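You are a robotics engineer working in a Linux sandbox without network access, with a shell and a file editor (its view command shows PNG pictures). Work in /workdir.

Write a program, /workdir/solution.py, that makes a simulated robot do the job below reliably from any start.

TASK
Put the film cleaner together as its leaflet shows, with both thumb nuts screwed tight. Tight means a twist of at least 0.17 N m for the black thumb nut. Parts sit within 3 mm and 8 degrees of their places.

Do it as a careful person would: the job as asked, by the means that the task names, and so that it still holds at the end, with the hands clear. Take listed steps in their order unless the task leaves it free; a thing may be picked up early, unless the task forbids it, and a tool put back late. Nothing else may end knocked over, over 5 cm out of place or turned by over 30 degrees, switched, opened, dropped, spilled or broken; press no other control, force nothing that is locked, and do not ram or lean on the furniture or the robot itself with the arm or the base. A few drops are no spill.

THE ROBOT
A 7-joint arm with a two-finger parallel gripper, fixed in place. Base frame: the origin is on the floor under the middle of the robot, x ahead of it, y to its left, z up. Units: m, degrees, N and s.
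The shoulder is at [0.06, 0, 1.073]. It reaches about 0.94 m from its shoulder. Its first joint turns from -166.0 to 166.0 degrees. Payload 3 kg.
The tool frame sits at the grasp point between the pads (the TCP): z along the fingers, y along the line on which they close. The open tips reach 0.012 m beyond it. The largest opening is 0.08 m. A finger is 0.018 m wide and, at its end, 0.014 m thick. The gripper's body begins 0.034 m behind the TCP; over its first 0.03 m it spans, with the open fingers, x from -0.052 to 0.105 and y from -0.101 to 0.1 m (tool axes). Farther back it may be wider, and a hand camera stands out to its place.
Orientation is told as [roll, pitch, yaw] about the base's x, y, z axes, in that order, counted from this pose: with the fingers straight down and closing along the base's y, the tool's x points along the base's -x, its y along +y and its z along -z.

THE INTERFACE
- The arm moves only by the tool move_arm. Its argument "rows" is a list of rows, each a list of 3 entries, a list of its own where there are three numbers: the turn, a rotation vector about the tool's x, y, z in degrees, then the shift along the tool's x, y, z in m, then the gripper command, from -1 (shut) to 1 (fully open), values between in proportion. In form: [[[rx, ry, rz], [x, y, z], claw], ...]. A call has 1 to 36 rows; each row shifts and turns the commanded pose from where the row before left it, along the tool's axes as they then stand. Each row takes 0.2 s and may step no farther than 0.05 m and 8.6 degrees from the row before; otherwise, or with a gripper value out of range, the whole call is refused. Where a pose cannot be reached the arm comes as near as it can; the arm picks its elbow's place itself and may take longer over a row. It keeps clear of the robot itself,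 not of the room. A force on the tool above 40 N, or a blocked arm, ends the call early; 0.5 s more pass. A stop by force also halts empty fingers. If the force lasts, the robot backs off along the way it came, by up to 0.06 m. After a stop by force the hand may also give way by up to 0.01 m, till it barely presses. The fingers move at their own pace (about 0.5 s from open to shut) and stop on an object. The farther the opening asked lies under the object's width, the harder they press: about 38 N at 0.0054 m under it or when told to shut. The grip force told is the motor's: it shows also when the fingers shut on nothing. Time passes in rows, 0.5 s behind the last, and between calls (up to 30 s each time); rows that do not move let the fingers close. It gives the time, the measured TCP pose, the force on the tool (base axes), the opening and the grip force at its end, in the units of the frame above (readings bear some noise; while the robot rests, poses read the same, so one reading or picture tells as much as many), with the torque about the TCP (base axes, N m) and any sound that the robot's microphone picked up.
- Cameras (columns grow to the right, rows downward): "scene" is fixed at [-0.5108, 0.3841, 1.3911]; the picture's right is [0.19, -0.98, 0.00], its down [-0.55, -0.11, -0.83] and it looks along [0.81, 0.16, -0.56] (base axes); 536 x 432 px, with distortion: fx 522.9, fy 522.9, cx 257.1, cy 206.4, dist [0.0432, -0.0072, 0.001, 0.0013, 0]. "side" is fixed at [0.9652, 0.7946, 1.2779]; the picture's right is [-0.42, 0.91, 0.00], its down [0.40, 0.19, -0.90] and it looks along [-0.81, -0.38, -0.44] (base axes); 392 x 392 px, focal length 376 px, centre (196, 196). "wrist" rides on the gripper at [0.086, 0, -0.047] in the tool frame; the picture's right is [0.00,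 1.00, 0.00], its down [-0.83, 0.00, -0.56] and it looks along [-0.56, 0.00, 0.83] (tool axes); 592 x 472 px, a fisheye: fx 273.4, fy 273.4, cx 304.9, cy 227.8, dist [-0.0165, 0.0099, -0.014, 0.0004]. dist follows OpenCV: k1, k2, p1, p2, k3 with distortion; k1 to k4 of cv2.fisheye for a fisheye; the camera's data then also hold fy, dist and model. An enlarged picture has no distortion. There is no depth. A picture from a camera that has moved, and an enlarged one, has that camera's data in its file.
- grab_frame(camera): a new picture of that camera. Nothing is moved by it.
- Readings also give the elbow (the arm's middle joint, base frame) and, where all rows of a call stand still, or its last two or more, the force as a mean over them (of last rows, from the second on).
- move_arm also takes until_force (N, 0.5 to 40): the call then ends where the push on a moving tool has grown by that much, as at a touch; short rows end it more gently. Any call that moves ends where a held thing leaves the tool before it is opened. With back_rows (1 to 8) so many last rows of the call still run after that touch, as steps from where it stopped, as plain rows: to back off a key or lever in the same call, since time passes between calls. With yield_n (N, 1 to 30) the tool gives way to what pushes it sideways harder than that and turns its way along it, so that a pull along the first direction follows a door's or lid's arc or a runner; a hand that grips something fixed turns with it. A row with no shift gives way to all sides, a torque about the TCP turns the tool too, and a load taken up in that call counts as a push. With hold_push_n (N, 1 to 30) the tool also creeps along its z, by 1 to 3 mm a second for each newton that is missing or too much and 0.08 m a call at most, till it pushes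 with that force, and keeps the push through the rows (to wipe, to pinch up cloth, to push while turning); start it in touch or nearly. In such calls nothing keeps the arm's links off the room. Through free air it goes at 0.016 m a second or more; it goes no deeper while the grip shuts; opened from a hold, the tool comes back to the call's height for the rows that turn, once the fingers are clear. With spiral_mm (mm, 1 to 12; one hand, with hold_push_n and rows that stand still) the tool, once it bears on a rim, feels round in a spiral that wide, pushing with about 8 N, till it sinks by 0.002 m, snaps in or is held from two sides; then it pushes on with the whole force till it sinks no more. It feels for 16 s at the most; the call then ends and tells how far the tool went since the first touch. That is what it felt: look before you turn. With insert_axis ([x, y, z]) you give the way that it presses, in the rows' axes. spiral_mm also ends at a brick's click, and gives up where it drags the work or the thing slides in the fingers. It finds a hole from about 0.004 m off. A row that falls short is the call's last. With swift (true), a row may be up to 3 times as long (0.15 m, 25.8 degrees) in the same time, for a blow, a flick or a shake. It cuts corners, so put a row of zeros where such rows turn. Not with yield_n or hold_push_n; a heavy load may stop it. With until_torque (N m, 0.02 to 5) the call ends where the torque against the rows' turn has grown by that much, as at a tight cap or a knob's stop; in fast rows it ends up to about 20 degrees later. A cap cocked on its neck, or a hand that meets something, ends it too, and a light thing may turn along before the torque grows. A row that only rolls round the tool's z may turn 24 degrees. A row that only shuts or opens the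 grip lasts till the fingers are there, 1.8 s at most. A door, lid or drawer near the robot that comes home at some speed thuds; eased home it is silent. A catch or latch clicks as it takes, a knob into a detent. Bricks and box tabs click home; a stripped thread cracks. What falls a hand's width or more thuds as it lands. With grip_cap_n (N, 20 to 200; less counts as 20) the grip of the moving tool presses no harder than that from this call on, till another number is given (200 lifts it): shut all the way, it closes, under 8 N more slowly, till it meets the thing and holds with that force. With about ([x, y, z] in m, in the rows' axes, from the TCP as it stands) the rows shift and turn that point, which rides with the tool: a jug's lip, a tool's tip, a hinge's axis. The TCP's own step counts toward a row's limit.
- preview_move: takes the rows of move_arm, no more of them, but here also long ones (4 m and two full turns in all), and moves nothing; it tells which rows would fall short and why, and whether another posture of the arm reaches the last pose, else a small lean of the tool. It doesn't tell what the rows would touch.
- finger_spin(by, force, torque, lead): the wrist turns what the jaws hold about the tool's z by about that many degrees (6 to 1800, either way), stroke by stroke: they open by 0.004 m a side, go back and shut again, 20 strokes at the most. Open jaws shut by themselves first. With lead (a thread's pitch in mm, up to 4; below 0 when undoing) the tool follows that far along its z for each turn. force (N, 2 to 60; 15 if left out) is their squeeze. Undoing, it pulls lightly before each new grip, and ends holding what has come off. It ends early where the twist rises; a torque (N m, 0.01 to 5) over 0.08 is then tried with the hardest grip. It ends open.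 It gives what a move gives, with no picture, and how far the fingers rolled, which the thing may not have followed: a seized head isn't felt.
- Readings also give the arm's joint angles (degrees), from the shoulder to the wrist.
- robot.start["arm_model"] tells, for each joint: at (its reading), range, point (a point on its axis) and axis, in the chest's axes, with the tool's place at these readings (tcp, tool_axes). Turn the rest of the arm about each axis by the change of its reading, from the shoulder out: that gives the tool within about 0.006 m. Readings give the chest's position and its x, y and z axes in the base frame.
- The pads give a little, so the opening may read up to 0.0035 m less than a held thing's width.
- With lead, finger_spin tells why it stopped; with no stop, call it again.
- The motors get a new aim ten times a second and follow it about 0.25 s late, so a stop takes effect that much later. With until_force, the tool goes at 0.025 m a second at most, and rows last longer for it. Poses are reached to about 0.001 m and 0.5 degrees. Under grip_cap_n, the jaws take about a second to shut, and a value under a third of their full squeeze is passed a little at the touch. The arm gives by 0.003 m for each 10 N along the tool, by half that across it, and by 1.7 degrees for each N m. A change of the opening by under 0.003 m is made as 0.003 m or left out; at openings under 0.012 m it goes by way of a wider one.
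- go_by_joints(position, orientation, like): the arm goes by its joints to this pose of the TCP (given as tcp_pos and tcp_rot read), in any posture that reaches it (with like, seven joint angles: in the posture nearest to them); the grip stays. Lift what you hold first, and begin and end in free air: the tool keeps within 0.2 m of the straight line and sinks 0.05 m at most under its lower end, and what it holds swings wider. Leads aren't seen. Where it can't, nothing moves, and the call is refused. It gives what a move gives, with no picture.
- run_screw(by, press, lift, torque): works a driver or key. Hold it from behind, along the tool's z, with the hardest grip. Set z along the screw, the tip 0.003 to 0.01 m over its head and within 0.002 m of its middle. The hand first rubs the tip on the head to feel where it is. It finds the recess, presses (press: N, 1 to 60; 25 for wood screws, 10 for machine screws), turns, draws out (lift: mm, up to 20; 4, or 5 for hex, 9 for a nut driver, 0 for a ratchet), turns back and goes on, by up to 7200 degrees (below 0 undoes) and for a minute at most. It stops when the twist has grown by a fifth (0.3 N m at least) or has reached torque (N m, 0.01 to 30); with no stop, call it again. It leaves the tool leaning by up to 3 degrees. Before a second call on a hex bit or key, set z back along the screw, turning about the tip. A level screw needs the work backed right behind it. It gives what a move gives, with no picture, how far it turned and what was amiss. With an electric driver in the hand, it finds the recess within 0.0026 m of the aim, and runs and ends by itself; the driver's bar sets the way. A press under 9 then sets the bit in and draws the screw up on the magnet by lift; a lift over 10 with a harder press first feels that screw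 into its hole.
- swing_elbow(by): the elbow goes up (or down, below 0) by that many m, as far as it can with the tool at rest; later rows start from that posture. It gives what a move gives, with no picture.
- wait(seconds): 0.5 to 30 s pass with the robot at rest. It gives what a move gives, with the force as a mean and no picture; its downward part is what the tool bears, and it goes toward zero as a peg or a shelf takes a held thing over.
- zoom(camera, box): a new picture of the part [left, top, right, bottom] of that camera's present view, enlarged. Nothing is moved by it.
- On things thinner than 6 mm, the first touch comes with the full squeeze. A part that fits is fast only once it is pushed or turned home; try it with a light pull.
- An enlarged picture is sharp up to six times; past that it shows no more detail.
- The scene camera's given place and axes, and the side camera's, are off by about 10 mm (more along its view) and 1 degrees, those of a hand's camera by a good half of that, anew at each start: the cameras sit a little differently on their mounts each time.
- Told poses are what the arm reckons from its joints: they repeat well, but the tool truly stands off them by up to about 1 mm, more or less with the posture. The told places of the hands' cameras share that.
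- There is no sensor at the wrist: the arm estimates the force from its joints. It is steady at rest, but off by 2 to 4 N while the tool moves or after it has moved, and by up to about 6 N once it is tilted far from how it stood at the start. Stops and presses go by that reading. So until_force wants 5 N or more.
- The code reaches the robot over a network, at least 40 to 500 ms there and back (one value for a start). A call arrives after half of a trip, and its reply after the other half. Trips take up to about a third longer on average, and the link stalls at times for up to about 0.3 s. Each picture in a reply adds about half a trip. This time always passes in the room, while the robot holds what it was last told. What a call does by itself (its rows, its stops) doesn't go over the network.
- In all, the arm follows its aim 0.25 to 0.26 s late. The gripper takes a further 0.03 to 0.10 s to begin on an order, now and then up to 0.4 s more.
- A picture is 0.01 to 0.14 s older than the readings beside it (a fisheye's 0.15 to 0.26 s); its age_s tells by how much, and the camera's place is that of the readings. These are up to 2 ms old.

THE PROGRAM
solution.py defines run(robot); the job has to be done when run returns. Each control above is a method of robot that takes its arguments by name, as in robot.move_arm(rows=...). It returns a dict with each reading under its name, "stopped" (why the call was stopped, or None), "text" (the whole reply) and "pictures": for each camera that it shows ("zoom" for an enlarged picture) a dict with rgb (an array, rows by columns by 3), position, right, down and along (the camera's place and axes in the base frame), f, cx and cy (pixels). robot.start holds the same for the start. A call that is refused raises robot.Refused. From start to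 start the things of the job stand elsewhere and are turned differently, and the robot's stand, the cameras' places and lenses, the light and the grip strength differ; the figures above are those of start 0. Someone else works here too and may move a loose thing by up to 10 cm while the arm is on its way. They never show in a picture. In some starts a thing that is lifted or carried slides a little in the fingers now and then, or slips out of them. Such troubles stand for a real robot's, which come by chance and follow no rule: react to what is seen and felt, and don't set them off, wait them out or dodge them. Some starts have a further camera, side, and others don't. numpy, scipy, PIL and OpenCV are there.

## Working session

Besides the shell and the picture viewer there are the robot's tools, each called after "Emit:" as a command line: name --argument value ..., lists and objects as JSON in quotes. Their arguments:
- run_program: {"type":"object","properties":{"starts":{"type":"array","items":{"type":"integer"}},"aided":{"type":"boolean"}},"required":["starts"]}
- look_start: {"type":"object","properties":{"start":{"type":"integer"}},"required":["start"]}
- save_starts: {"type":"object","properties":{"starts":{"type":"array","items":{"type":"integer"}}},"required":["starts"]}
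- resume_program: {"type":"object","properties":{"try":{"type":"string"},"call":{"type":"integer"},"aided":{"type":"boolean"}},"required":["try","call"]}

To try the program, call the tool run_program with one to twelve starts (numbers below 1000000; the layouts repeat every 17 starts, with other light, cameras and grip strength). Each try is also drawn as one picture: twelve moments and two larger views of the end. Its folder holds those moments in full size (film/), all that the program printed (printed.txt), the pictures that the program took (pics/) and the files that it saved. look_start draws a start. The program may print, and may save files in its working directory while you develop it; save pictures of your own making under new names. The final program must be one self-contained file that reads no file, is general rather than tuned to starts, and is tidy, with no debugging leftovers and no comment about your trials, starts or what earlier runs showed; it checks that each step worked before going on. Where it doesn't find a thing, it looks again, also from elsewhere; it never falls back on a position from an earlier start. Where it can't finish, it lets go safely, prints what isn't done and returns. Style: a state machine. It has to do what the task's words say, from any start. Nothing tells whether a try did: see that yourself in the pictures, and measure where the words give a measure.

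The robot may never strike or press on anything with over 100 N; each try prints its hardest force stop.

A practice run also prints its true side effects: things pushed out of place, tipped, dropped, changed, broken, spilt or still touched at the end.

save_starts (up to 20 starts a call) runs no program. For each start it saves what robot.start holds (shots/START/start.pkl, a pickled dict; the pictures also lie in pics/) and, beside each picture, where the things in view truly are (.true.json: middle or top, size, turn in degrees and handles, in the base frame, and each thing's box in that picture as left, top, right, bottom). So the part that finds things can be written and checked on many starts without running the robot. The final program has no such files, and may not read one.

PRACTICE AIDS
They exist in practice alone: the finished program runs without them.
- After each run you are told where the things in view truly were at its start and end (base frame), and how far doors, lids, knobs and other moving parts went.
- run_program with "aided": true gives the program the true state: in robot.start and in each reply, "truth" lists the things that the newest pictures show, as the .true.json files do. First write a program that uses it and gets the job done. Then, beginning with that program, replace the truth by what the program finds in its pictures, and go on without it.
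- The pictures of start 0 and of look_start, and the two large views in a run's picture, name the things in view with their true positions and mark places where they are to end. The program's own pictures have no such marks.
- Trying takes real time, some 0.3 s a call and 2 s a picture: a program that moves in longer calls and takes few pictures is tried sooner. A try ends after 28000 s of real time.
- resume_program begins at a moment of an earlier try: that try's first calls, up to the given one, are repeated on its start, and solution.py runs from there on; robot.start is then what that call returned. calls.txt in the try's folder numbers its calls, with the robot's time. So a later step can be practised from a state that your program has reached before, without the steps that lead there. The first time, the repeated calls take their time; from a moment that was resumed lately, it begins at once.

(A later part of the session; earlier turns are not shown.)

View /workdir/pics/a.png

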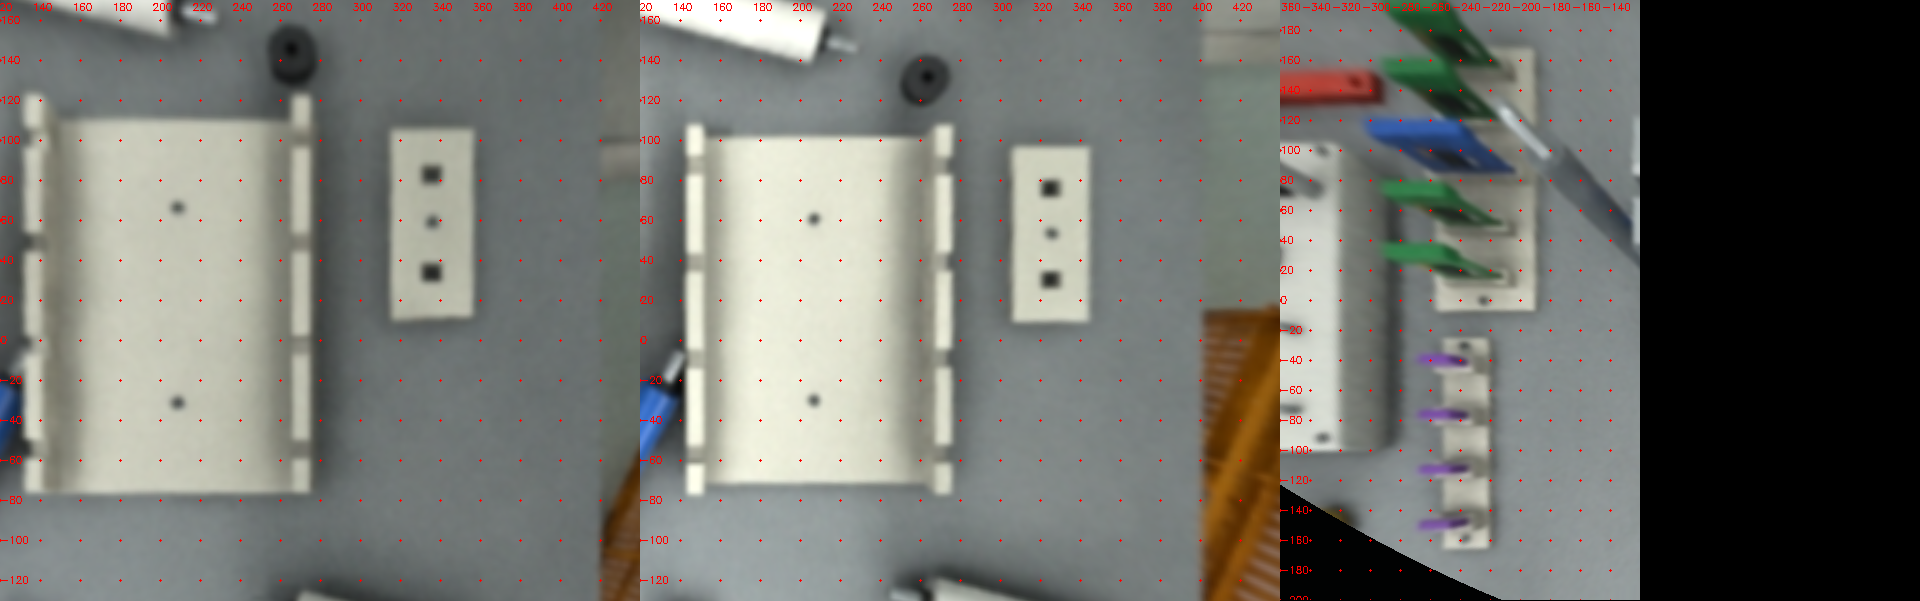

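```bash
cd /workdir && ls -la . src dev && cat src/a_geom.py src/b_models.py
```

```text
.:
total 40
drwxr-xr-x  8 agent agent 4096 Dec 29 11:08 .
drwxr-xr-x 22 root  root  4096 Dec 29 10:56 ..
drwxr-xr-x  3 agent agent 4096 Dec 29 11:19 dev
drwxr-xr-x  2 agent agent 4096 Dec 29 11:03 pics
drwxr-xr-x 24 agent agent 4096 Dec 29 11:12 runs
drwxr-xr-x 19 agent agent 4096 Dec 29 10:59 shots
-rw-r--r--  1 agent agent 1516 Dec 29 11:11 solution.py
drwxr-xr-x  2 agent agent 4096 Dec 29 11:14 src
drwxr-xr-x  3 agent agent 4096 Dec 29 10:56 start0

dev:
total 84
drwxr-xr-x 3 agent agent 4096 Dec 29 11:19 .
drwxr-xr-x 8 agent agent 4096 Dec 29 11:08 ..
drwxr-xr-x 2 agent agent 4096 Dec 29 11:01 __pycache__
-rw-r--r-- 1 agent agent 2809 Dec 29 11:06 ba0.py
-rw-r--r-- 1 agent agent 5468 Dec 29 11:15 cal.pkl
-rw-r--r-- 1 agent agent 5468 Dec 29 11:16 cal1.pkl
-rw-r--r-- 1 agent agent 5793 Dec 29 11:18 cal3.pkl
-rw-r--r-- 1 agent agent 1387 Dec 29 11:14 data.py
-rw-r--r-- 1 agent agent  644 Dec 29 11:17 fq.pkl
-rw-r--r-- 1 agent agent 3426 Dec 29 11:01 lib.py
-rw-r--r-- 1 agent agent 1457 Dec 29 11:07 map0.py
-rw-r--r-- 1 agent agent  497 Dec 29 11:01 mont.py
-rw-r--r-- 1 agent agent 1684 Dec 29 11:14 t_cal0.py
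-rw-r--r-- 1 agent agent 1588 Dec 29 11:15 t_cal1.py
-rw-r--r-- 1 agent agent 1155 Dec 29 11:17 t_cal2.py
-rw-r--r-- 1 agent agent 2155 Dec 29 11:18 t_cal3.py
-rw-r--r-- 1 agent agent 1258 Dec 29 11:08 t_frame0.py
-rw-r--r-- 1 agent agent 1735 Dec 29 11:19 t_map.py

src:
total 40
drwxr-xr-x 2 agent agent 4096 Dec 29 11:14 .
drwxr-xr-x 8 agent agent 4096 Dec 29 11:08 ..
-rw-r--r-- 1 agent agent 6600 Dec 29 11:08 a_geom.py
-rw-r--r-- 1 agent agent 1131 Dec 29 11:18 b_models.py
-rw-r--r-- 1 agent agent 2788 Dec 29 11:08 c_view.py
-rw-r--r-- 1 agent agent 4915 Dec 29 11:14 d_fit.py
-rw-r--r-- 1 agent agent 5328 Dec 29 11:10 e_arm.py
"""Assembles the film cleaner: four rolls, two pressure blocks, the bridge and two thumb nuts.

Everything is found with the cameras. Shapes are matched to picture edges, grasps are planned
against a model of the hand and the bench, and a state machine checks every step.
Lengths are in metres, angles in degrees, poses are 4 x 4 matrices.
"""
import itertools

import cv2
import numpy as np
from scipy.spatial import ConvexHull
from scipy.spatial.transform import Rotation

X, Y, Z = np.eye(3)
FINGERS_DOWN = np.diag([-1.0, 1.0, -1.0, 1.0])


# ---------------------------------------------------------------- poses

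def shift(x=0.0, y=0.0, z=0.0):
    pose = np.eye(4)
    pose[:3, 3] = x, y, z
    return pose


def turn(axis, degrees):
    pose = np.eye(4)
    pose[:3, :3] = cv2.Rodrigues(np.radians(degrees) * np.asarray(axis, float))[0]
    return pose


def twist(six):
    """The pose of a shift and a rotation vector (radians)."""
    pose = shift(*six[:3])
    pose[:3, :3] = cv2.Rodrigues(np.asarray(six[3:], float))[0]
    return pose


def inverse(pose):
    back = np.eye(4)
    back[:3, :3] = pose[:3, :3].T
    back[:3, 3] = -pose[:3, :3].T @ pose[:3, 3]
    return back


def apply(pose, points):
    return np.asarray(points, float) @ pose[:3, :3].T + pose[:3, 3]


def unit(vectors):
    vectors = np.asarray(vectors, float)
    return vectors / (np.linalg.norm(vectors, axis=-1, keepdims=True) + 1e-12)


def rotation_between(a, b):
    """The rotation vector (degrees, in a's axes) that turns pose a into pose b."""
    return np.degrees(Rotation.from_matrix(a[:3, :3].T @ b[:3, :3]).as_rotvec())


def distance(a, b):
    return float(np.linalg.norm(a[:3, 3] - b[:3, 3]))


def heading(vector):
    return float(np.degrees(np.arctan2(vector[1], vector[0])))


def wrapped(degrees, period=360.0):
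    return (degrees + period / 2) % period - period / 2


def upright(position, yaw):
    return shift(*position) @ turn(Z, yaw)


def downward(position, yaw):
    return upright(position, yaw) @ FINGERS_DOWN


# ---------------------------------------------------------------- shapes

class Solid:
    """A convex body with its face planes and its edges."""

    def __init__(self, corners, drawn=True):
        self.corners = np.asarray(corners, float)
        self.drawn = drawn
        hull = ConvexHull(self.corners)
        _, first, face = np.unique(hull.equations.round(5) + 0.0, axis=0,
                                   return_index=True, return_inverse=True)
        self.planes = hull.equations[first]
        self.triangles = self.corners[hull.simplices]
        self.edges = []
        for i, neighbours in enumerate(hull.neighbors):
            for k, j in enumerate(neighbours):
                a, b = self.planes[face[i]], self.planes[face[j]]
                if i < j and a[:3] @ b[:3] < 0.9999:
                    self.edges.append((*np.delete(self.triangles[i], k, axis=0), a, b))


def box(xs, ys, zs, drawn=True):
    return Solid(list(itertools.product(xs, ys, zs)), drawn)


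def ring(radius, height, sides, centre=(0.0, 0.0), phase=0.0):
    angles = np.radians(phase) + np.arange(sides) * 2 * np.pi / sides
    return np.c_[centre[0] + radius * np.cos(angles), centre[1] + radius * np.sin(angles),
                 np.full(sides, height)]


def post(profile, centre=(0.0, 0.0), sides=24, drawn=True):
    """A round body about z from (radius, height) pairs."""
    return Solid(np.vstack([ring(r, z, sides, centre) for r, z in profile]), drawn)


def rod(radius, xs, sides=32):
    """A cylinder along x."""
    return Solid(np.vstack([ring(radius, x, sides) for x in xs])[:, [2, 0, 1]])


class Shape:
    """Several solids, with points along their edges and all over their skin."""

    def __init__(self, solids, spacing=0.002):
        self.solids = solids
        self.corners = np.vstack([s.corners for s in solids])
        self.planes = np.vstack([s.planes for s in solids])
        self.first_plane = np.cumsum([0] + [len(s.planes) for s in solids[:-1]])
        rows = []
        for solid in solids:
            for a, b, left, right in solid.edges if solid.drawn else []:
                count = max(1, round(np.linalg.norm(b - a) / spacing))
                rows += [np.r_[a + (b - a) * (k + 0.5) / count, unit(b - a), left, right]
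                         for k in range(count)]
        rows = np.reshape(rows, (-1, 14))
        self.points, self.tangents, self.left, self.right = np.split(rows, [3, 6, 10], axis=1)
        self.sharp = np.sum(self.left[:, :3] * self.right[:, :3], axis=1) < 0.84
        self._skin = None

    @property
    def skin(self):
        if self._skin is None:
            points = []
            for a, b, c in np.vstack([s.triangles for s in self.solids]):
                n = int(max(np.linalg.norm(b - a), np.linalg.norm(c - a), np.linalg.norm(c - b))
                        / 0.002) + 1
                i, j = np.triu_indices(n + 1)
                points.append(a + np.outer(i / n, b - a) + np.outer(1 - j / n, c - a))
            points = np.vstack(points)
            self._skin = points[np.unique(np.round(points / 0.003), axis=0, return_index=True)[1]]
        return self._skin

    def hides(self, eye, points, swell=-0.0002):
        """Which points the shape hides from the eye (all in the shape's frame)."""
        at_eye = self.planes[:, :3] @ eye + self.planes[:, 3] - swell
        slope = (points - eye) @ self.planes[:, :3].T
        slope[np.abs(slope) < 1e-12] = 1e-12
        crossing = -at_eye / slope
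        enter = np.maximum.reduceat(np.where(slope < 0, crossing, 0.0), self.first_plane, axis=1)
        leave = np.minimum.reduceat(np.where(slope > 0, crossing, 1.0), self.first_plane, axis=1)
        return np.any(np.maximum(enter, 0.0) < np.minimum(leave, 1.0), axis=1)

    def depth(self, points):
        """How far the points lie outside the shape (a lower bound; below zero inside)."""
        heights = points @ self.planes[:, :3].T + self.planes[:, 3]
        return np.maximum.reduceat(heights, self.first_plane, axis=1).min(axis=1)

    def outline(self, eye):
        """Edge points seen from the eye, their tangents, and the outward normal on the rim."""
        left = self.left[:, :3] @ eye + self.left[:, 3] > 0
        right = self.right[:, :3] @ eye + self.right[:, 3] > 0
        rim = left ^ right
        seen = np.flatnonzero(rim | (self.sharp & left))
        seen = seen[~self.hides(eye, self.points[seen])]
        outward = unit(self.left[seen, :3] + self.right[seen, :3]) * rim[seen, None]
        return self.points[seen], self.tangents[seen], outward


# ---------------------------------------------------------------- the kit and the hand

STUD_X, STUD_TOP, PILLAR_TOP = 0.088, 0.148, 0.130
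UPRIGHT_X, UPRIGHT_TOP, SLOT_FLOOR = 0.062, 0.1155, 0.027
BASE_TOP = 0.010


def frame_shape():
    """The frame, from the bench top under its middle; x runs from upright to upright."""
    solids = [box((-0.104, 0.104), (-0.0376, 0.0376), (0.0, BASE_TOP))]
    for end in (-1, 1):
        xs = (end * 0.057, end * 0.067)
        for side in (-1, 1):
            stem = itertools.product(xs, (side * 0.00435, side * 0.024), (BASE_TOP, 0.1125))
            tip = itertools.product((end * 0.059, end * 0.065), (side * 0.00635, side * 0.024),
                                    (UPRIGHT_TOP,))
            solids.append(Solid([*stem, *tip]))
        centre = (end * STUD_X, 0.0)
        solids += [box(xs, (-0.005, 0.005), (BASE_TOP, SLOT_FLOOR), drawn=False),
                   post([(0.007, BASE_TOP), (0.007, PILLAR_TOP)], centre),
                   post([(0.003, PILLAR_TOP), (0.003, STUD_TOP - 0.002), (0.002, STUD_TOP)], centre, 16)]
    return Shape(solids)


FRAME = frame_shape()
```

```bash
cd /workdir && cat src/c_view.py src/d_fit.py src/e_arm.py
```

```text
# ---------------------------------------------------------------- pictures

class View:
    """One picture. Its camera sits at carrier @ mount; a hand camera's mount is calibrated."""

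    def __init__(self, picture, mount=None, told_mount=None, gap=0.0, white=None):
        self.f, self.centre = picture["f"], np.array([picture["cx"], picture["cy"]]) - 0.5
        self.lens, self.dist = picture.get("model"), picture.get("dist")
        told = np.eye(4)
        told[:3] = np.c_[picture["right"], picture["down"], picture["along"], picture["position"]]
        told[:3, :3] = Rotation.from_matrix(told[:3, :3]).as_matrix()
        self.on_hand = mount is not None
        self.mount = mount if self.on_hand else np.eye(4)
        self.carrier = told @ inverse(told_mount) if self.on_hand else told
        self.gap = gap
        self.rgb = cv2.GaussianBlur(picture["rgb"].astype(np.float32), (0, 0), 0.8)
        self.size = np.array(self.rgb.shape[1::-1])
        self.log = np.log(self.rgb + 8)
        tint = self.log - self.log.mean(axis=2, keepdims=True)
        grey = (np.abs(tint).max(axis=2) < 0.2) & (self.rgb.min(axis=2) > 30)
        self.white = np.median(tint[grey], axis=0) if white is None else white
        self.log -= self.white

    @property
    def pose(self):
        return self.carrier @ self.mount

    @property
    def eye(self):
        return self.pose[:3, 3]

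    def pixels(self, local):
        """Where points given in the camera's axes appear."""
        x, y, z = np.moveaxis(local, -1, 0)
        if self.lens == "fisheye":
            radius = np.hypot(x, y) + 1e-12
            angle = np.arctan2(radius, z)
            scale = angle * np.polyval([*self.dist[::-1], 1], angle ** 2) / radius
            scale = np.where(angle < 1.1, scale, 1e3)
            return np.stack([x * scale, y * scale], -1) * self.f + self.centre
        x, y = x / np.maximum(z, 1e-6), y / np.maximum(z, 1e-6)
        if self.lens is not None:
            k1, k2, p1, p2, k3 = self.dist
            r2 = np.minimum(x * x + y * y, 1.0)
            scale = np.polyval([k3, k2, k1, 1], r2)
            x, y = (x * scale + 2 * p1 * x * y + p2 * (r2 + 2 * x * x),
                    y * scale + 2 * p2 * x * y + p1 * (r2 + 2 * y * y))
        return np.clip(np.stack([x, y], -1) * self.f + self.centre, -1e4, 1e4)

    def project(self, points):
        return self.pixels(apply(inverse(self.pose), points))

    def covers(self, pixels, margin=2):
        return np.all((pixels > margin) & (pixels < self.size - 1 - margin), axis=-1)

    def sample(self, image, pixels):
        """Values of an image at a table of pixels."""
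        return cv2.remap(image, pixels.astype(np.float32), None, cv2.INTER_LINEAR,
                         borderMode=cv2.BORDER_REPLICATE)


# ---------------------------------------------------------------- matching shapes to edges

class Trace:
    """The edge points of a shape as they should appear in one view."""

    def __init__(self, view, shape, in_camera, hidden=None):
        self.view = view
        points, tangents, outward = shape.outline(inverse(in_camera)[:3, 3])
        local = apply(in_camera, points)
        keep = view.covers(view.pixels(local), 4) & (local[:, 2] > 0.01)
        if hidden is not None and keep.any():
            keep[keep] = ~hidden(view, apply(view.pose, local[keep]))
        self.share = keep.mean() if len(keep) else 0.0
        self.points, local = points[keep], local[keep]
        self.pixels = view.pixels(local)
        along = view.pixels(apply(in_camera, self.points + 1e-3 * tangents[keep])) - self.pixels
        out = view.pixels(apply(in_camera, self.points + 1e-3 * outward[keep])) - self.pixels
        self.along = unit(along)
        self.normals = self.along[:, ::-1] * [1, -1]
        self.normals *= np.where(np.sum(out * self.normals, axis=1) < 0, -1, 1)[:, None]
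        self.rim = outward[keep].any(axis=1)
        self.scale = view.f / np.linalg.norm(local, axis=1)
        self.length = np.minimum(np.linalg.norm(along, axis=1) * 1e3 / self.scale, 1.0)

    def profile(self, image, offsets):
        """The image across each edge point, at these offsets in pixels."""
        across = self.pixels[:, None] + offsets[..., None] * self.normals[:, None]
        return sum(self.view.sample(image, across + k * self.along[:, None]) for k in (-1, 0, 1)) / 3

    def search(self, reach, colour=None):
        """The offset to the likeliest edge within reach, and how clear that edge is (0 to 1)."""
        span = np.maximum(reach * self.scale, 2.0)
        steps = np.linspace(-1.4, 1.4, 29)
        offsets = span[:, None] * steps
        half = np.maximum(0.1 * span, 0.7)[:, None]
        step = self.profile(self.view.rgb, offsets + half) - self.profile(self.view.rgb, offsets - half)
        level = self.profile(self.view.rgb, offsets).mean(axis=(1, 2))[:, None] + 30
        strength = np.linalg.norm(step, axis=2) / level
        if colour is not None:
            member = self.view.member(colour)
            inside = self.profile(member, offsets - half - 1)
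            drop = inside - self.profile(member, offsets + half + 1)
            strength *= np.where(self.rim[:, None], np.clip(2 * drop, 0.05, 1), 0.5 * inside)
        middle = strength[:, 1:-1]
        peak = (middle >= strength[:, :-2]) & (middle >= strength[:, 2:])
        best = np.argmax(np.sqrt(middle) * peak * np.exp(-steps[1:-1] ** 2), axis=1) + 1
        rows = np.arange(len(best))
        before, top, after = (strength[rows, best + k] for k in (-1, 0, 1))
        fine = np.clip(0.5 * (before - after) / np.minimum(before - 2 * top + after, -1e-9), -1, 1)
        clear = np.clip((top - 0.02) / 0.08, 0, 1) * peak[rows, best - 1]
        return span * (steps[best] + 0.1 * fine), clear, span


def fit(sightings, spread, reaches, hidden=None, colour=None):
    """Finds the small changes that bring shapes onto the edges in their pictures.

    A sighting is (view, shape, place), where place(changes) is the shape's pose in the camera.
    The spread tells how large each change may be expected to be. Also returns the share of the
    visible outline that lies on an edge.
    """
    spread = np.asarray(spread, float)
    changes, support = np.zeros(len(spread)), 0.0
    for reach in reaches:
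        terms, matched, total = [], 0.0, 1e-9
        for view, shape, place in sightings:
            trace = Trace(view, shape, place(changes), hidden)
            if len(trace.points) < 5:
                continue
            offset, clear, span = trace.search(reach, colour)
            slopes = [np.sum((view.pixels(apply(place(changes + 1e-5 * e), trace.points))
                              - trace.pixels) * trace.normals, axis=1) / 1e-5
                      for e in np.eye(len(spread))]
            terms.append(np.c_[offset / span, clear * trace.length,
                               np.transpose(slopes) / span[:, None]])
            counted = trace.length * (trace.rim if colour else 1.0)
            matched += np.sum(counted * clear * (np.abs(offset) < 0.75 * span))
            total += counted.sum()
        if not terms:
            return changes, 0.0
        terms = np.vstack(terms)
        offset, clear, slopes = terms[:, 0], terms[:, 1], terms[:, 2:]
        step = np.zeros(len(spread))
        for width in (1.0, 0.6, 0.4, 0.3):
            weight = clear / (1 + ((offset - slopes @ step) / width) ** 2) ** 2
            step = np.linalg.solve(slopes.T * weight @ slopes + np.diag(spread ** -2.0),
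                                   slopes.T @ (weight * offset) - changes / spread ** 2)
        changes, support = changes + step, matched / total
    return changes, support


# ---------------------------------------------------------------- the arm

class Setback(Exception):
    """A step did not work; the state machine decides what to do about it."""


class Arm:
    """Moves in base-frame poses, and keeps track of what was commanded."""

    def __init__(self, robot):
        self.robot = robot
        self.reading = robot.start
        self.aim = self.pose
        self.claw = 1.0
        model = robot.start["arm_model"]
        chest = shift(*robot.start["chest position"])
        chest[:3, :3] = np.transpose(robot.start["chest axes"])
        self.joint_points = apply(chest, model["point"])
        self.joint_axes = unit(np.array(model["axis"]) @ chest[:3, :3].T)
        self.rest_angles = np.array(model["at"])
        self.limits = np.array(model["range"])
        self.rest_pose = self.pose
        self.shoulder = self.joint_points[0]

    @property
    def pose(self):
        pose = shift(*self.reading["tcp_pos"])
        pose[:3, :3] = Rotation.from_euler("xyz", self.reading["tcp_rot"], degrees=True).as_matrix()
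        return pose @ FINGERS_DOWN

    @property
    def gap(self):
        return self.reading["finger_gap"]

    @property
    def force(self):
        return np.array(self.reading["wrist_force"])

    def forward(self, angles):
        """The tool's pose at these joint angles, and its Jacobian."""
        chain, points, axes = np.eye(4), [], []
        for point, axis, angle in zip(self.joint_points, self.joint_axes, angles - self.rest_angles):
            points.append(apply(chain, point))
            axes.append(chain[:3, :3] @ axis)
            chain = chain @ shift(*point) @ turn(axis, angle) @ shift(*-point)
        tool = chain @ self.rest_pose
        return tool, np.c_[np.cross(axes, tool[:3, 3] - points), axes].T

    def split(self, pose):
        """A pose's lean (a rotation vector) and its yaw, unwrapped as the last joint has it."""
        axis = np.cross(-Z, pose[:3, 2])
        lean = unit(axis) * np.arccos(np.clip(-pose[2, 2], -1, 1))
        yaw = heading(-(twist([0, 0, 0, *-lean]) @ pose)[:3, 0])
        middle = heading(pose[:3, 3] - self.shoulder) - self.limits[6].mean()
        return lean, middle + wrapped(yaw - middle)

    def posture(self, pose):
        """Joint angles for a pose with the elbow up, or None if it is not well within reach."""
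        bearing = heading(pose[:3, 3] - self.shoulder)
        angles = np.array([bearing, 25.0, 0.0, 105.0, 0.0, 50.0, bearing - self.split(pose)[1]])
        for _ in range(25):
            tool, jacobian = self.forward(angles)
            error = np.r_[pose[:3, 3] - tool[:3, 3],
                          tool[:3, :3] @ np.radians(rotation_between(tool, pose))]
            if np.abs(error).max() < 5e-4:
                room = np.minimum(angles - self.limits[:, 0], self.limits[:, 1] - angles)
                return angles if np.all(room > [5, 5, 5, 36, 15, 8, 14]) else None
            jacobian[:, 2] = 0.0
            step = np.linalg.solve(jacobian.T @ jacobian + 2e-5 * np.eye(7), jacobian.T @ error)
            angles = angles + np.degrees(step) / max(1.0, np.abs(step).max() / 0.5)
        return None

    def between(self, start, end, stride=0.04):
        """Poses from start to end, no more than one row apart."""
        (lean0, yaw0), (lean1, yaw1) = self.split(start), self.split(end)
        angle = np.hypot(np.degrees(np.linalg.norm(lean1 - lean0)), yaw1 - yaw0)
        if np.linalg.norm(rotation_between(start, end)) < 3.0:
            yaw1, angle = yaw0 + wrapped(yaw1 - yaw0), 0.0
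        count = int(max(distance(start, end) / stride, angle / 7.0)) + 1
        return [twist([*(start[:3, 3] * (1 - s) + end[:3, 3] * s), *(lean0 * (1 - s) + lean1 * s)])
                @ downward(np.zeros(3), yaw0 * (1 - s) + yaw1 * s)
                for s in np.arange(1, count + 1) / count]

    def send(self, rows, **options):
        self.reading = self.robot.move_arm(rows=rows, **options)
        return self.reading["stopped"]

    def still(self, count=1):
        return [[[0.0, 0.0, 0.0], [0.0, 0.0, 0.0], self.claw]] * count

    def follow(self, goals, stride=0.04, rest=1, **options):
        """Goes through the goals in straight lines. Returns why it stopped early, if it did."""
        poses = [self.aim]
        for goal in goals:
            poses += self.between(poses[-1], goal, stride)
        rows = [[rotation_between(a, b).tolist(), (inverse(a) @ b)[:3, 3].tolist(), self.claw]
                for a, b in zip(poses, poses[1:])] + self.still(rest)
        for first in range(0, len(rows), 36):
            stopped = self.send(rows[first:first + 36], **options)
            self.aim = poses[min(first + 36, len(poses) - 1)]
            if stopped or distance(self.aim, self.pose) > 0.012:
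                self.aim = self.pose
                return stopped or "fell short"
        return None

    def go(self, *goals, stride=0.04, **options):
        stopped = self.follow(goals, stride, **options)
        if stopped:
            raise Setback(f"the arm stopped: {stopped}")

    def open_to(self, gap):
        self.claw = float(np.clip(gap / 0.04 - 1, -1, 1))
        self.send(self.still())

    def shut(self, force):
        self.claw = -1.0
        self.send(self.still(), grip_cap_n=force)
        self.send(self.still())
```

```bash
cd /workdir && cat dev/data.py dev/t_map.py dev/t_cal3.py dev/t_frame0.py solution.py
```

```text
import pickle,glob,sys,time
for _f in sorted(glob.glob('/workdir/src/*.py')): exec(compile(open(_f).read(),_f,'exec'))
np.set_printoptions(precision=4,suppress=True,linewidth=170)
def load(i):
    f=glob.glob(f'/workdir/runs/00[78]_start{i}/data.pkl')
    return pickle.load(open(f[0],'rb')) if f else None
def campose(p):
    T=np.eye(4); T[:3]=np.c_[p['right'],p['down'],p['along'],p['position']]; T[:3,:3]=Rotation.from_matrix(T[:3,:3]).as_matrix(); return T
def toolpose(r):
    T=shift(*r['tcp_pos']); T[:3,:3]=Rotation.from_euler('xyz',r['tcp_rot'],degrees=True).as_matrix(); return T@FINGERS_DOWN
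def draw(v,items,sc=1,hidden=None):
    im=cv2.resize(np.clip(v.rgb,0,255).astype(np.uint8)[...,::-1],None,fx=sc,fy=sc,interpolation=cv2.INTER_CUBIC).copy()
    for shape,pose in items:
        t=Trace(v,shape,inverse(v.pose)@pose,hidden)
        for p,r in zip(t.pixels,t.rim):
            q=np.round((p+.5)*sc-.5).astype(int); cv2.rectangle(im,tuple(map(int,q)),tuple(map(int,q+(sc>1))),(0,255,0) if r else (255,0,255),-1)
    return im
def mont(ims,n,f='/workdir/pics/a.png',sc=1):
    h=max(i.shape[0] for i in ims); w=max(i.shape[1] for i in ims); W=np.zeros((h*((len(ims)+n-1)//n),w*n,3),np.uint8)
    for j,i in enumerate(ims): W[j//n*h:j//n*h+i.shape[0],j%n*w:j%n*w+i.shape[1]]=i
    cv2.imwrite(f,W if sc==1 else cv2.resize(W,None,fx=sc,fy=sc,interpolation=cv2.INTER_AREA))
exec(open('/workdir/dev/data.py').read())
import json
TM,out,SEG=pickle.load(open('/workdir/dev/cal3.pkl','rb'))
def rect(v,F,x0,x1,y0,y1,z,s,g=.02):
    XX,YY=np.meshgrid(np.arange(x0,x1,s),np.arange(y1,y0,-s))
    o=v.sample(v.rgb,v.project(apply(F,np.stack([XX,YY,np.full_like(XX,z)],-1))))
    o=np.clip(o[...,::-1]*1.15,0,255).astype(np.uint8).copy()
    for x in np.arange(np.ceil(x0/g)*g,x1,g):
        u=int(round((x-x0)/s)); cv2.putText(o,'%d'%round(x*1000),(u-8,10),0,.33,(0,0,255))
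        for y in np.arange(np.ceil(y0/g)*g,y1,g):
            w=int(round((y1-y)/s)); cv2.circle(o,(u,w),1,(0,0,255),-1); cv2.putText(o,'%d'%round(y*1000),(0,w+3),0,.33,(0,0,255))
    return o
def fview(run,name,i,gap=.08):
    p=json.load(open(f'/workdir/runs/{run}/pics/{name}.json')); p['rgb']=cv2.imread(f'/workdir/runs/{run}/pics/{name}.png')[...,::-1]
    return View(p,out[i][0],TM,gap)
def ray(v,uv):
    d=np.r_[(np.array(uv)-v.centre)/v.f,1]
    if v.lens=='fisheye':
        td=np.hypot(*d[:2]); t=td
        for _ in range(10): t=td/np.polyval([*v.dist[::-1],1],t*t)
        d=np.r_[np.sin(t)*d[:2]/td,np.cos(t)]
    return v.pose[:3,:3]@unit(d)
def tri(obs,F=np.eye(4)):
    A=np.zeros((3,3));b=np.zeros(3)
    for v,uv in obs:
        d=ray(v,uv);M=np.eye(3)-np.outer(d,d);A+=M;b+=M@v.eye
    return (apply(inverse(F),np.linalg.solve(A,b))*1000).round(1)
def onz(v,uv,z,F):
    d=ray(v,uv); return (apply(inverse(F),v.eye+d*(F[2,3]+z-v.eye[2])/d[2])*1000).round(1)
if __name__=='__main__':
    V={e['tag']:View(e['pic'],out[0][0],TM,e['gap']) for e in load(0)['D']}; F=out[0][1]
    mont([rect(V['s1'],F,.12,.44,-.13,.17,0,.0005),rect(V['s2'],F,.12,.44,-.13,.17,0.024,.0005),rect(V['c1'],F,-.36,-.12,-.20,.20,0.003,.000667)],3)
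exec(open('/workdir/dev/data.py').read())
TM,out=pickle.load(open('/workdir/dev/cal1.pkl','rb')); Q=pickle.load(open('/workdir/dev/fq.pkl','rb'))
VS={i:{e['tag']:View(e['pic'],out[i][0],TM,e['gap']) for e in load(i)['D']} for i in out}
eye=out[0][0][:3,3]
for k in Q: Q[k]=eye+(Q[k]+[0,.02,0]-eye)*1.04-[0,.02,0]
Q['T']=Q['A']*[1,0,1]+[0,.002,0]; Q['U']=Q['D']*[1,0,1]+[0,.001,0]
LN=['AB','CD','TA','EF','GH','UD']
class Lines:
    def __init__(s,segs):
        s.p=np.vstack([np.linspace(a,b,14)[1:-1] for a,b in segs]); s.t=np.repeat([unit(b-a) for a,b in segs],12,0)
    def outline(s,eye): return s.p,s.t,s.t*0
def lines(gap,seg): return Lines([[(p+[0,gap/2,0])*[1,sg,1] for p in ab] for ab in seg for sg in(-1,1)])
SEG=np.array([[Q[a],Q[b]] for a,b in LN])
for it in range(4):
    for n in range(len(SEG)):
        ab=SEG[n]; t=unit(ab[1]-ab[0]); u=unit(np.cross(t,[.3,.2,.9] if abs(t[2])<.7 else X)); w=np.cross(t,u); mid=ab.mean(0)
        sh=Lines([ab-mid]); S=[]
        def pl(c): return shift(*mid)@twist([*(c[0]*u+c[1]*w),*(c[2]*u+c[3]*w)])
        for i in out:
            for tg in('f1','s1','c0'):
                v=VS[i][tg]
                for sg in(-1,1): S.append((v,sh,lambda c,v=v,sg=sg: inverse(v.mount)@np.diag([1,sg,1,1.])@shift(0,v.gap/2)@pl(c)))
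        c,s=fit(S,[.003,.003,.03,.03],[.002,.0015,.001] if it==0 else [.001,.0007]); SEG[n]=apply(pl(c),ab-mid)
        if it==3: print(LN[n],(SEG[n]*1000).round(2).tolist(),round(s,2))
    dz=[]
    for i in out:
        mount,F=out[i]
        S=[(VS[i][t],FRAME,lambda c,v=VS[i][t]: inverse(v.carrier@mount@twist(c[:6]))@F@twist([*c[6:9],0,0,c[9]])) for t in['s0','s2','c0z','c1z','c2z']]
        if it>0: S+=[(VS[i]['f1'],lines(.04,SEG),lambda c: inverse(mount@twist(c[:6])))]*8
        c,s=fit(S,[.003]*3+[.01]*3+[.01,.01,.003 if it else 1e-5,.03],[.002,.001,.001,.0007]); mount[:]=mount@twist(c[:6]); F[:]=F@twist([*c[6:9],0,0,c[9]])
        dz.append(F[2,3]-.74)
    print((np.array(dz)*1000).round(1),np.mean(dz))
pickle.dump((TM,out,SEG),open('/workdir/dev/cal3.pkl','wb'))
mont([draw(VS[i]['f1'],[(lines(.04,SEG),VS[i]['f1'].carrier)])[150:500] for i in(0,7,8,9,13,16)],3)
import sys,pickle
exec(open('/workdir/src/a_geom.py').read()+open('/workdir/src/c_view.py').read())
def band(v,a,b,c,d): return np.clip(np.minimum((v-a)/(b-a),(d-v)/(d-c)),0,1)
def cands(v):
    s=.004; g=np.arange(-.9,.9,s); XX,YY=np.meshgrid(g,g)
    uv=v.project(np.stack([XX,YY,np.full_like(XX,.75)],-1))
    L=v.sample(v.log,uv); ok=v.covers(uv)
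    f=(band(L[...,2]-L[...,0],.1,.25,.6,.85)*band(L[...,1]-L[...,0],.03,.1,.4,.6)*ok).astype(np.float32)
    k=np.arange(-36,37)*s; KX,KY=np.meshgrid(k,k); best=np.zeros_like(f); ang=best.copy()
    for a in range(0,180,6):
        c,sn=np.cos(np.radians(a)),np.sin(np.radians(a)); d=np.maximum(np.abs(KX*c+KY*sn)-.104,np.abs(-KX*sn+KY*c)-.038)
        i=d<0; o=(d>.002)&(d<.025); K=(i/i.sum()-o/o.sum()).astype(np.float32)
        r=cv2.filter2D(f,-1,K); ang[r>best]=a; best=np.maximum(best,r)
    out=[]
    for _ in range(2):
        j=np.unravel_index(best.argmax(),best.shape); out.append((round(float(best[j]),2),round(XX[j],3),round(YY[j],3),int(ang[j])))
        best[np.hypot(XX-XX[j],YY-YY[j])<.1]=0
    return out
for i in range(17):
    s=pickle.load(open(f'/workdir/shots/{i}/start.pkl','rb'))
    print(i,*[(k,*[tuple(map(float,c)) for c in cands(View(p))]) for k,p in s['pictures'].items()])
import pickle
exec(open('/workdir/src/a_geom.py').read()+open('/workdir/src/c_view.py').read()+open('/workdir/src/e_arm.py').read())
src=open('/workdir/dev/t_frame0.py').read(); exec(src[src.index('def band'):src.index('for i in range(17)')])
def run(robot):
    a=Arm(robot); D=[]
    _,x,y,yaw=cands(View(robot.start['pictures']['scene']))[0]
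    B=upright([x,y,0.74],yaw)
    if B[:3,1]@(B[:3,3]-a.shoulder)<0: B=B@turn(Z,180)
    errs=[]
    def go(T):
        if a.posture(T) is None: print('no posture')
        a.go(T); errs.append(np.r_[(a.pose-T)[:3,3]*1000,rotation_between(T,a.pose)])
    def grab(tag,box=None):
        r=robot.grab_frame(camera='wrist') if box is None else robot.zoom(camera='wrist',box=box)
        D.append(dict(tag=tag,pic=list(r['pictures'].values())[0],gap=a.gap,reading={k:v for k,v in a.reading.items() if k not in('pictures','text')},truth=r.get('truth')))
    T=B@downward([0.0,0.0,0.30],90)@turn(Y,20)
    go(T); grab('s0')
    a.open_to(0.0); a.send(a.still()); grab('f0',[215,270,395,450])
    a.open_to(0.04); a.send(a.still()); grab('f1',[175,200,435,460])
    a.open_to(0.08)
    go(B@downward([0.28,0.0,0.28],90)@turn(Y,20)); grab('s1')
    go(B@downward([0.15,0.10,0.28],90)@turn(Y,20)); grab('s2')
    for i,yw in enumerate((180,90,0)):
        go(B@upright([0,0,0],yw)@downward([-0.03 if yw!=90 else 0.0,0,0.22],0)); grab('c%d'%i); grab('c%dz'%i,[150,90,460,330] if yw==90 else [205,70,405,320])
    pickle.dump(dict(B=B,D=D,start=robot.start),open('data.pkl','wb'))
```

View /workdir/start0/pics/000_scene.png

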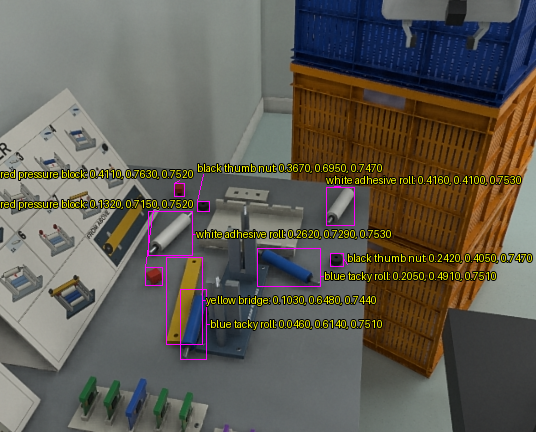

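```bash
cd /workdir && cat shots/0/pics/000_scene.true.json | head -c 3500; ls runs/004_start0/pics runs/005_start0/pics runs/003_start0/pics | grep png | tr '\n' ' '
```

```text
{"time_s": 0.0, "things": [{"name": "white adhesive roll", "centre": [0.416, 0.41, 0.753], "size": [0.144, 0.026, 0.026], "yaw": 164.0, "tilt": 6, "foot_top_z": [0.739, 0.767], "box": [326, 187, 354, 225]}, {"name": "blue tacky roll", "centre": [0.205, 0.491, 0.751], "size": [0.144, 0.022, 0.022], "yaw": 61.0, "tilt": 141, "foot_top_z": [0.735, 0.766], "box": [257, 248, 320, 286]}, {"name": "blue tacky roll", "centre": [0.046, 0.614, 0.751], "size": [0.144, 0.022, 0.022], "yaw": -174.0, "tilt": 75, "foot_top_z": [0.737, 0.764], "box": [180, 289, 206, 359]}, {"name": "white adhesive roll", "centre": [0.262, 0.729, 0.753], "size": [0.144, 0.026, 0.026], "yaw": 165.0, "tilt": 6, "foot_top_z": [0.739, 0.767], "box": [148, 211, 192, 255]}, {"name": "red pressure block", "centre": [0.132, 0.715, 0.752], "size": [0.017, 0.022, 0.024], "yaw": -130.0, "tilt": 0, "foot_top_z": [0.74, 0.764], "box": [145, 267, 162, 285]}, {"name": "red pressure block", "centre": [0.411, 0.763, 0.752], "size": [0.017, 0.022, 0.024], "yaw": -79.0, "tilt": 0, "foot_top_z": [0.74, 0.764], "box": [174, 183, 184, 196]}, {"name": "yellow bridge", "centre": [0.103, 0.648, 0.744], "size": [0.198, 0.026, 0.008], "yaw": 8.0, "tilt": 0, "foot_top_z": [0.74, 0.748], "box": [166, 257, 202, 344]}, {"name": "black thumb nut", "centre": [0.242, 0.405, 0.747], "size": [0.024, 0.024, 0.015], "yaw": -66.0, "tilt": 0, "foot_top_z": [0.74, 0.755], "box": [330, 253, 343, 266]}, {"name": "black thumb nut", "centre": [0.367, 0.695, 0.747], "size": [0.024, 0.024, 0.015], "yaw": 90.0, "tilt": 0, "foot_top_z": [0.74, 0.755], "box": [197, 201, 209, 211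]}]}000_scene.png 000_side.png 000_wrist.png 003_wrist.png 004_zoom.png 005_zoom.png 006_scene.png 007_zoom.png 008_side.png 009_zoom.png 000_scene.png 000_side.png 000_wrist.png 005_wrist.png 008_wrist.png 009_zoom.png 010_zoom.png 011_zoom.png 012_zoom.png 016_wrist.png 017_zoom.png 018_zoom.png 021_wrist.png 022_zoom.png 023_zoom.png 027_wrist.png 028_zoom.png 029_zoom.png 034_wrist.png 035_zoom.png 036_zoom.png 040_wrist.png 041_zoom.png 042_zoom.png 046_wrist.png 047_zoom.png 048_zoom.png 053_wrist.png 054_zoom.png 055_zoom.png 000_scene.png 000_side.png 000_wrist.png 035_zoom.png 039_zoom.png 042_zoom.png 046_zoom.png 054_wrist.png 055_zoom.png 061_wrist.png 062_zoom.png 068_scene.png 069_zoom.png 072_zoom.png 
```

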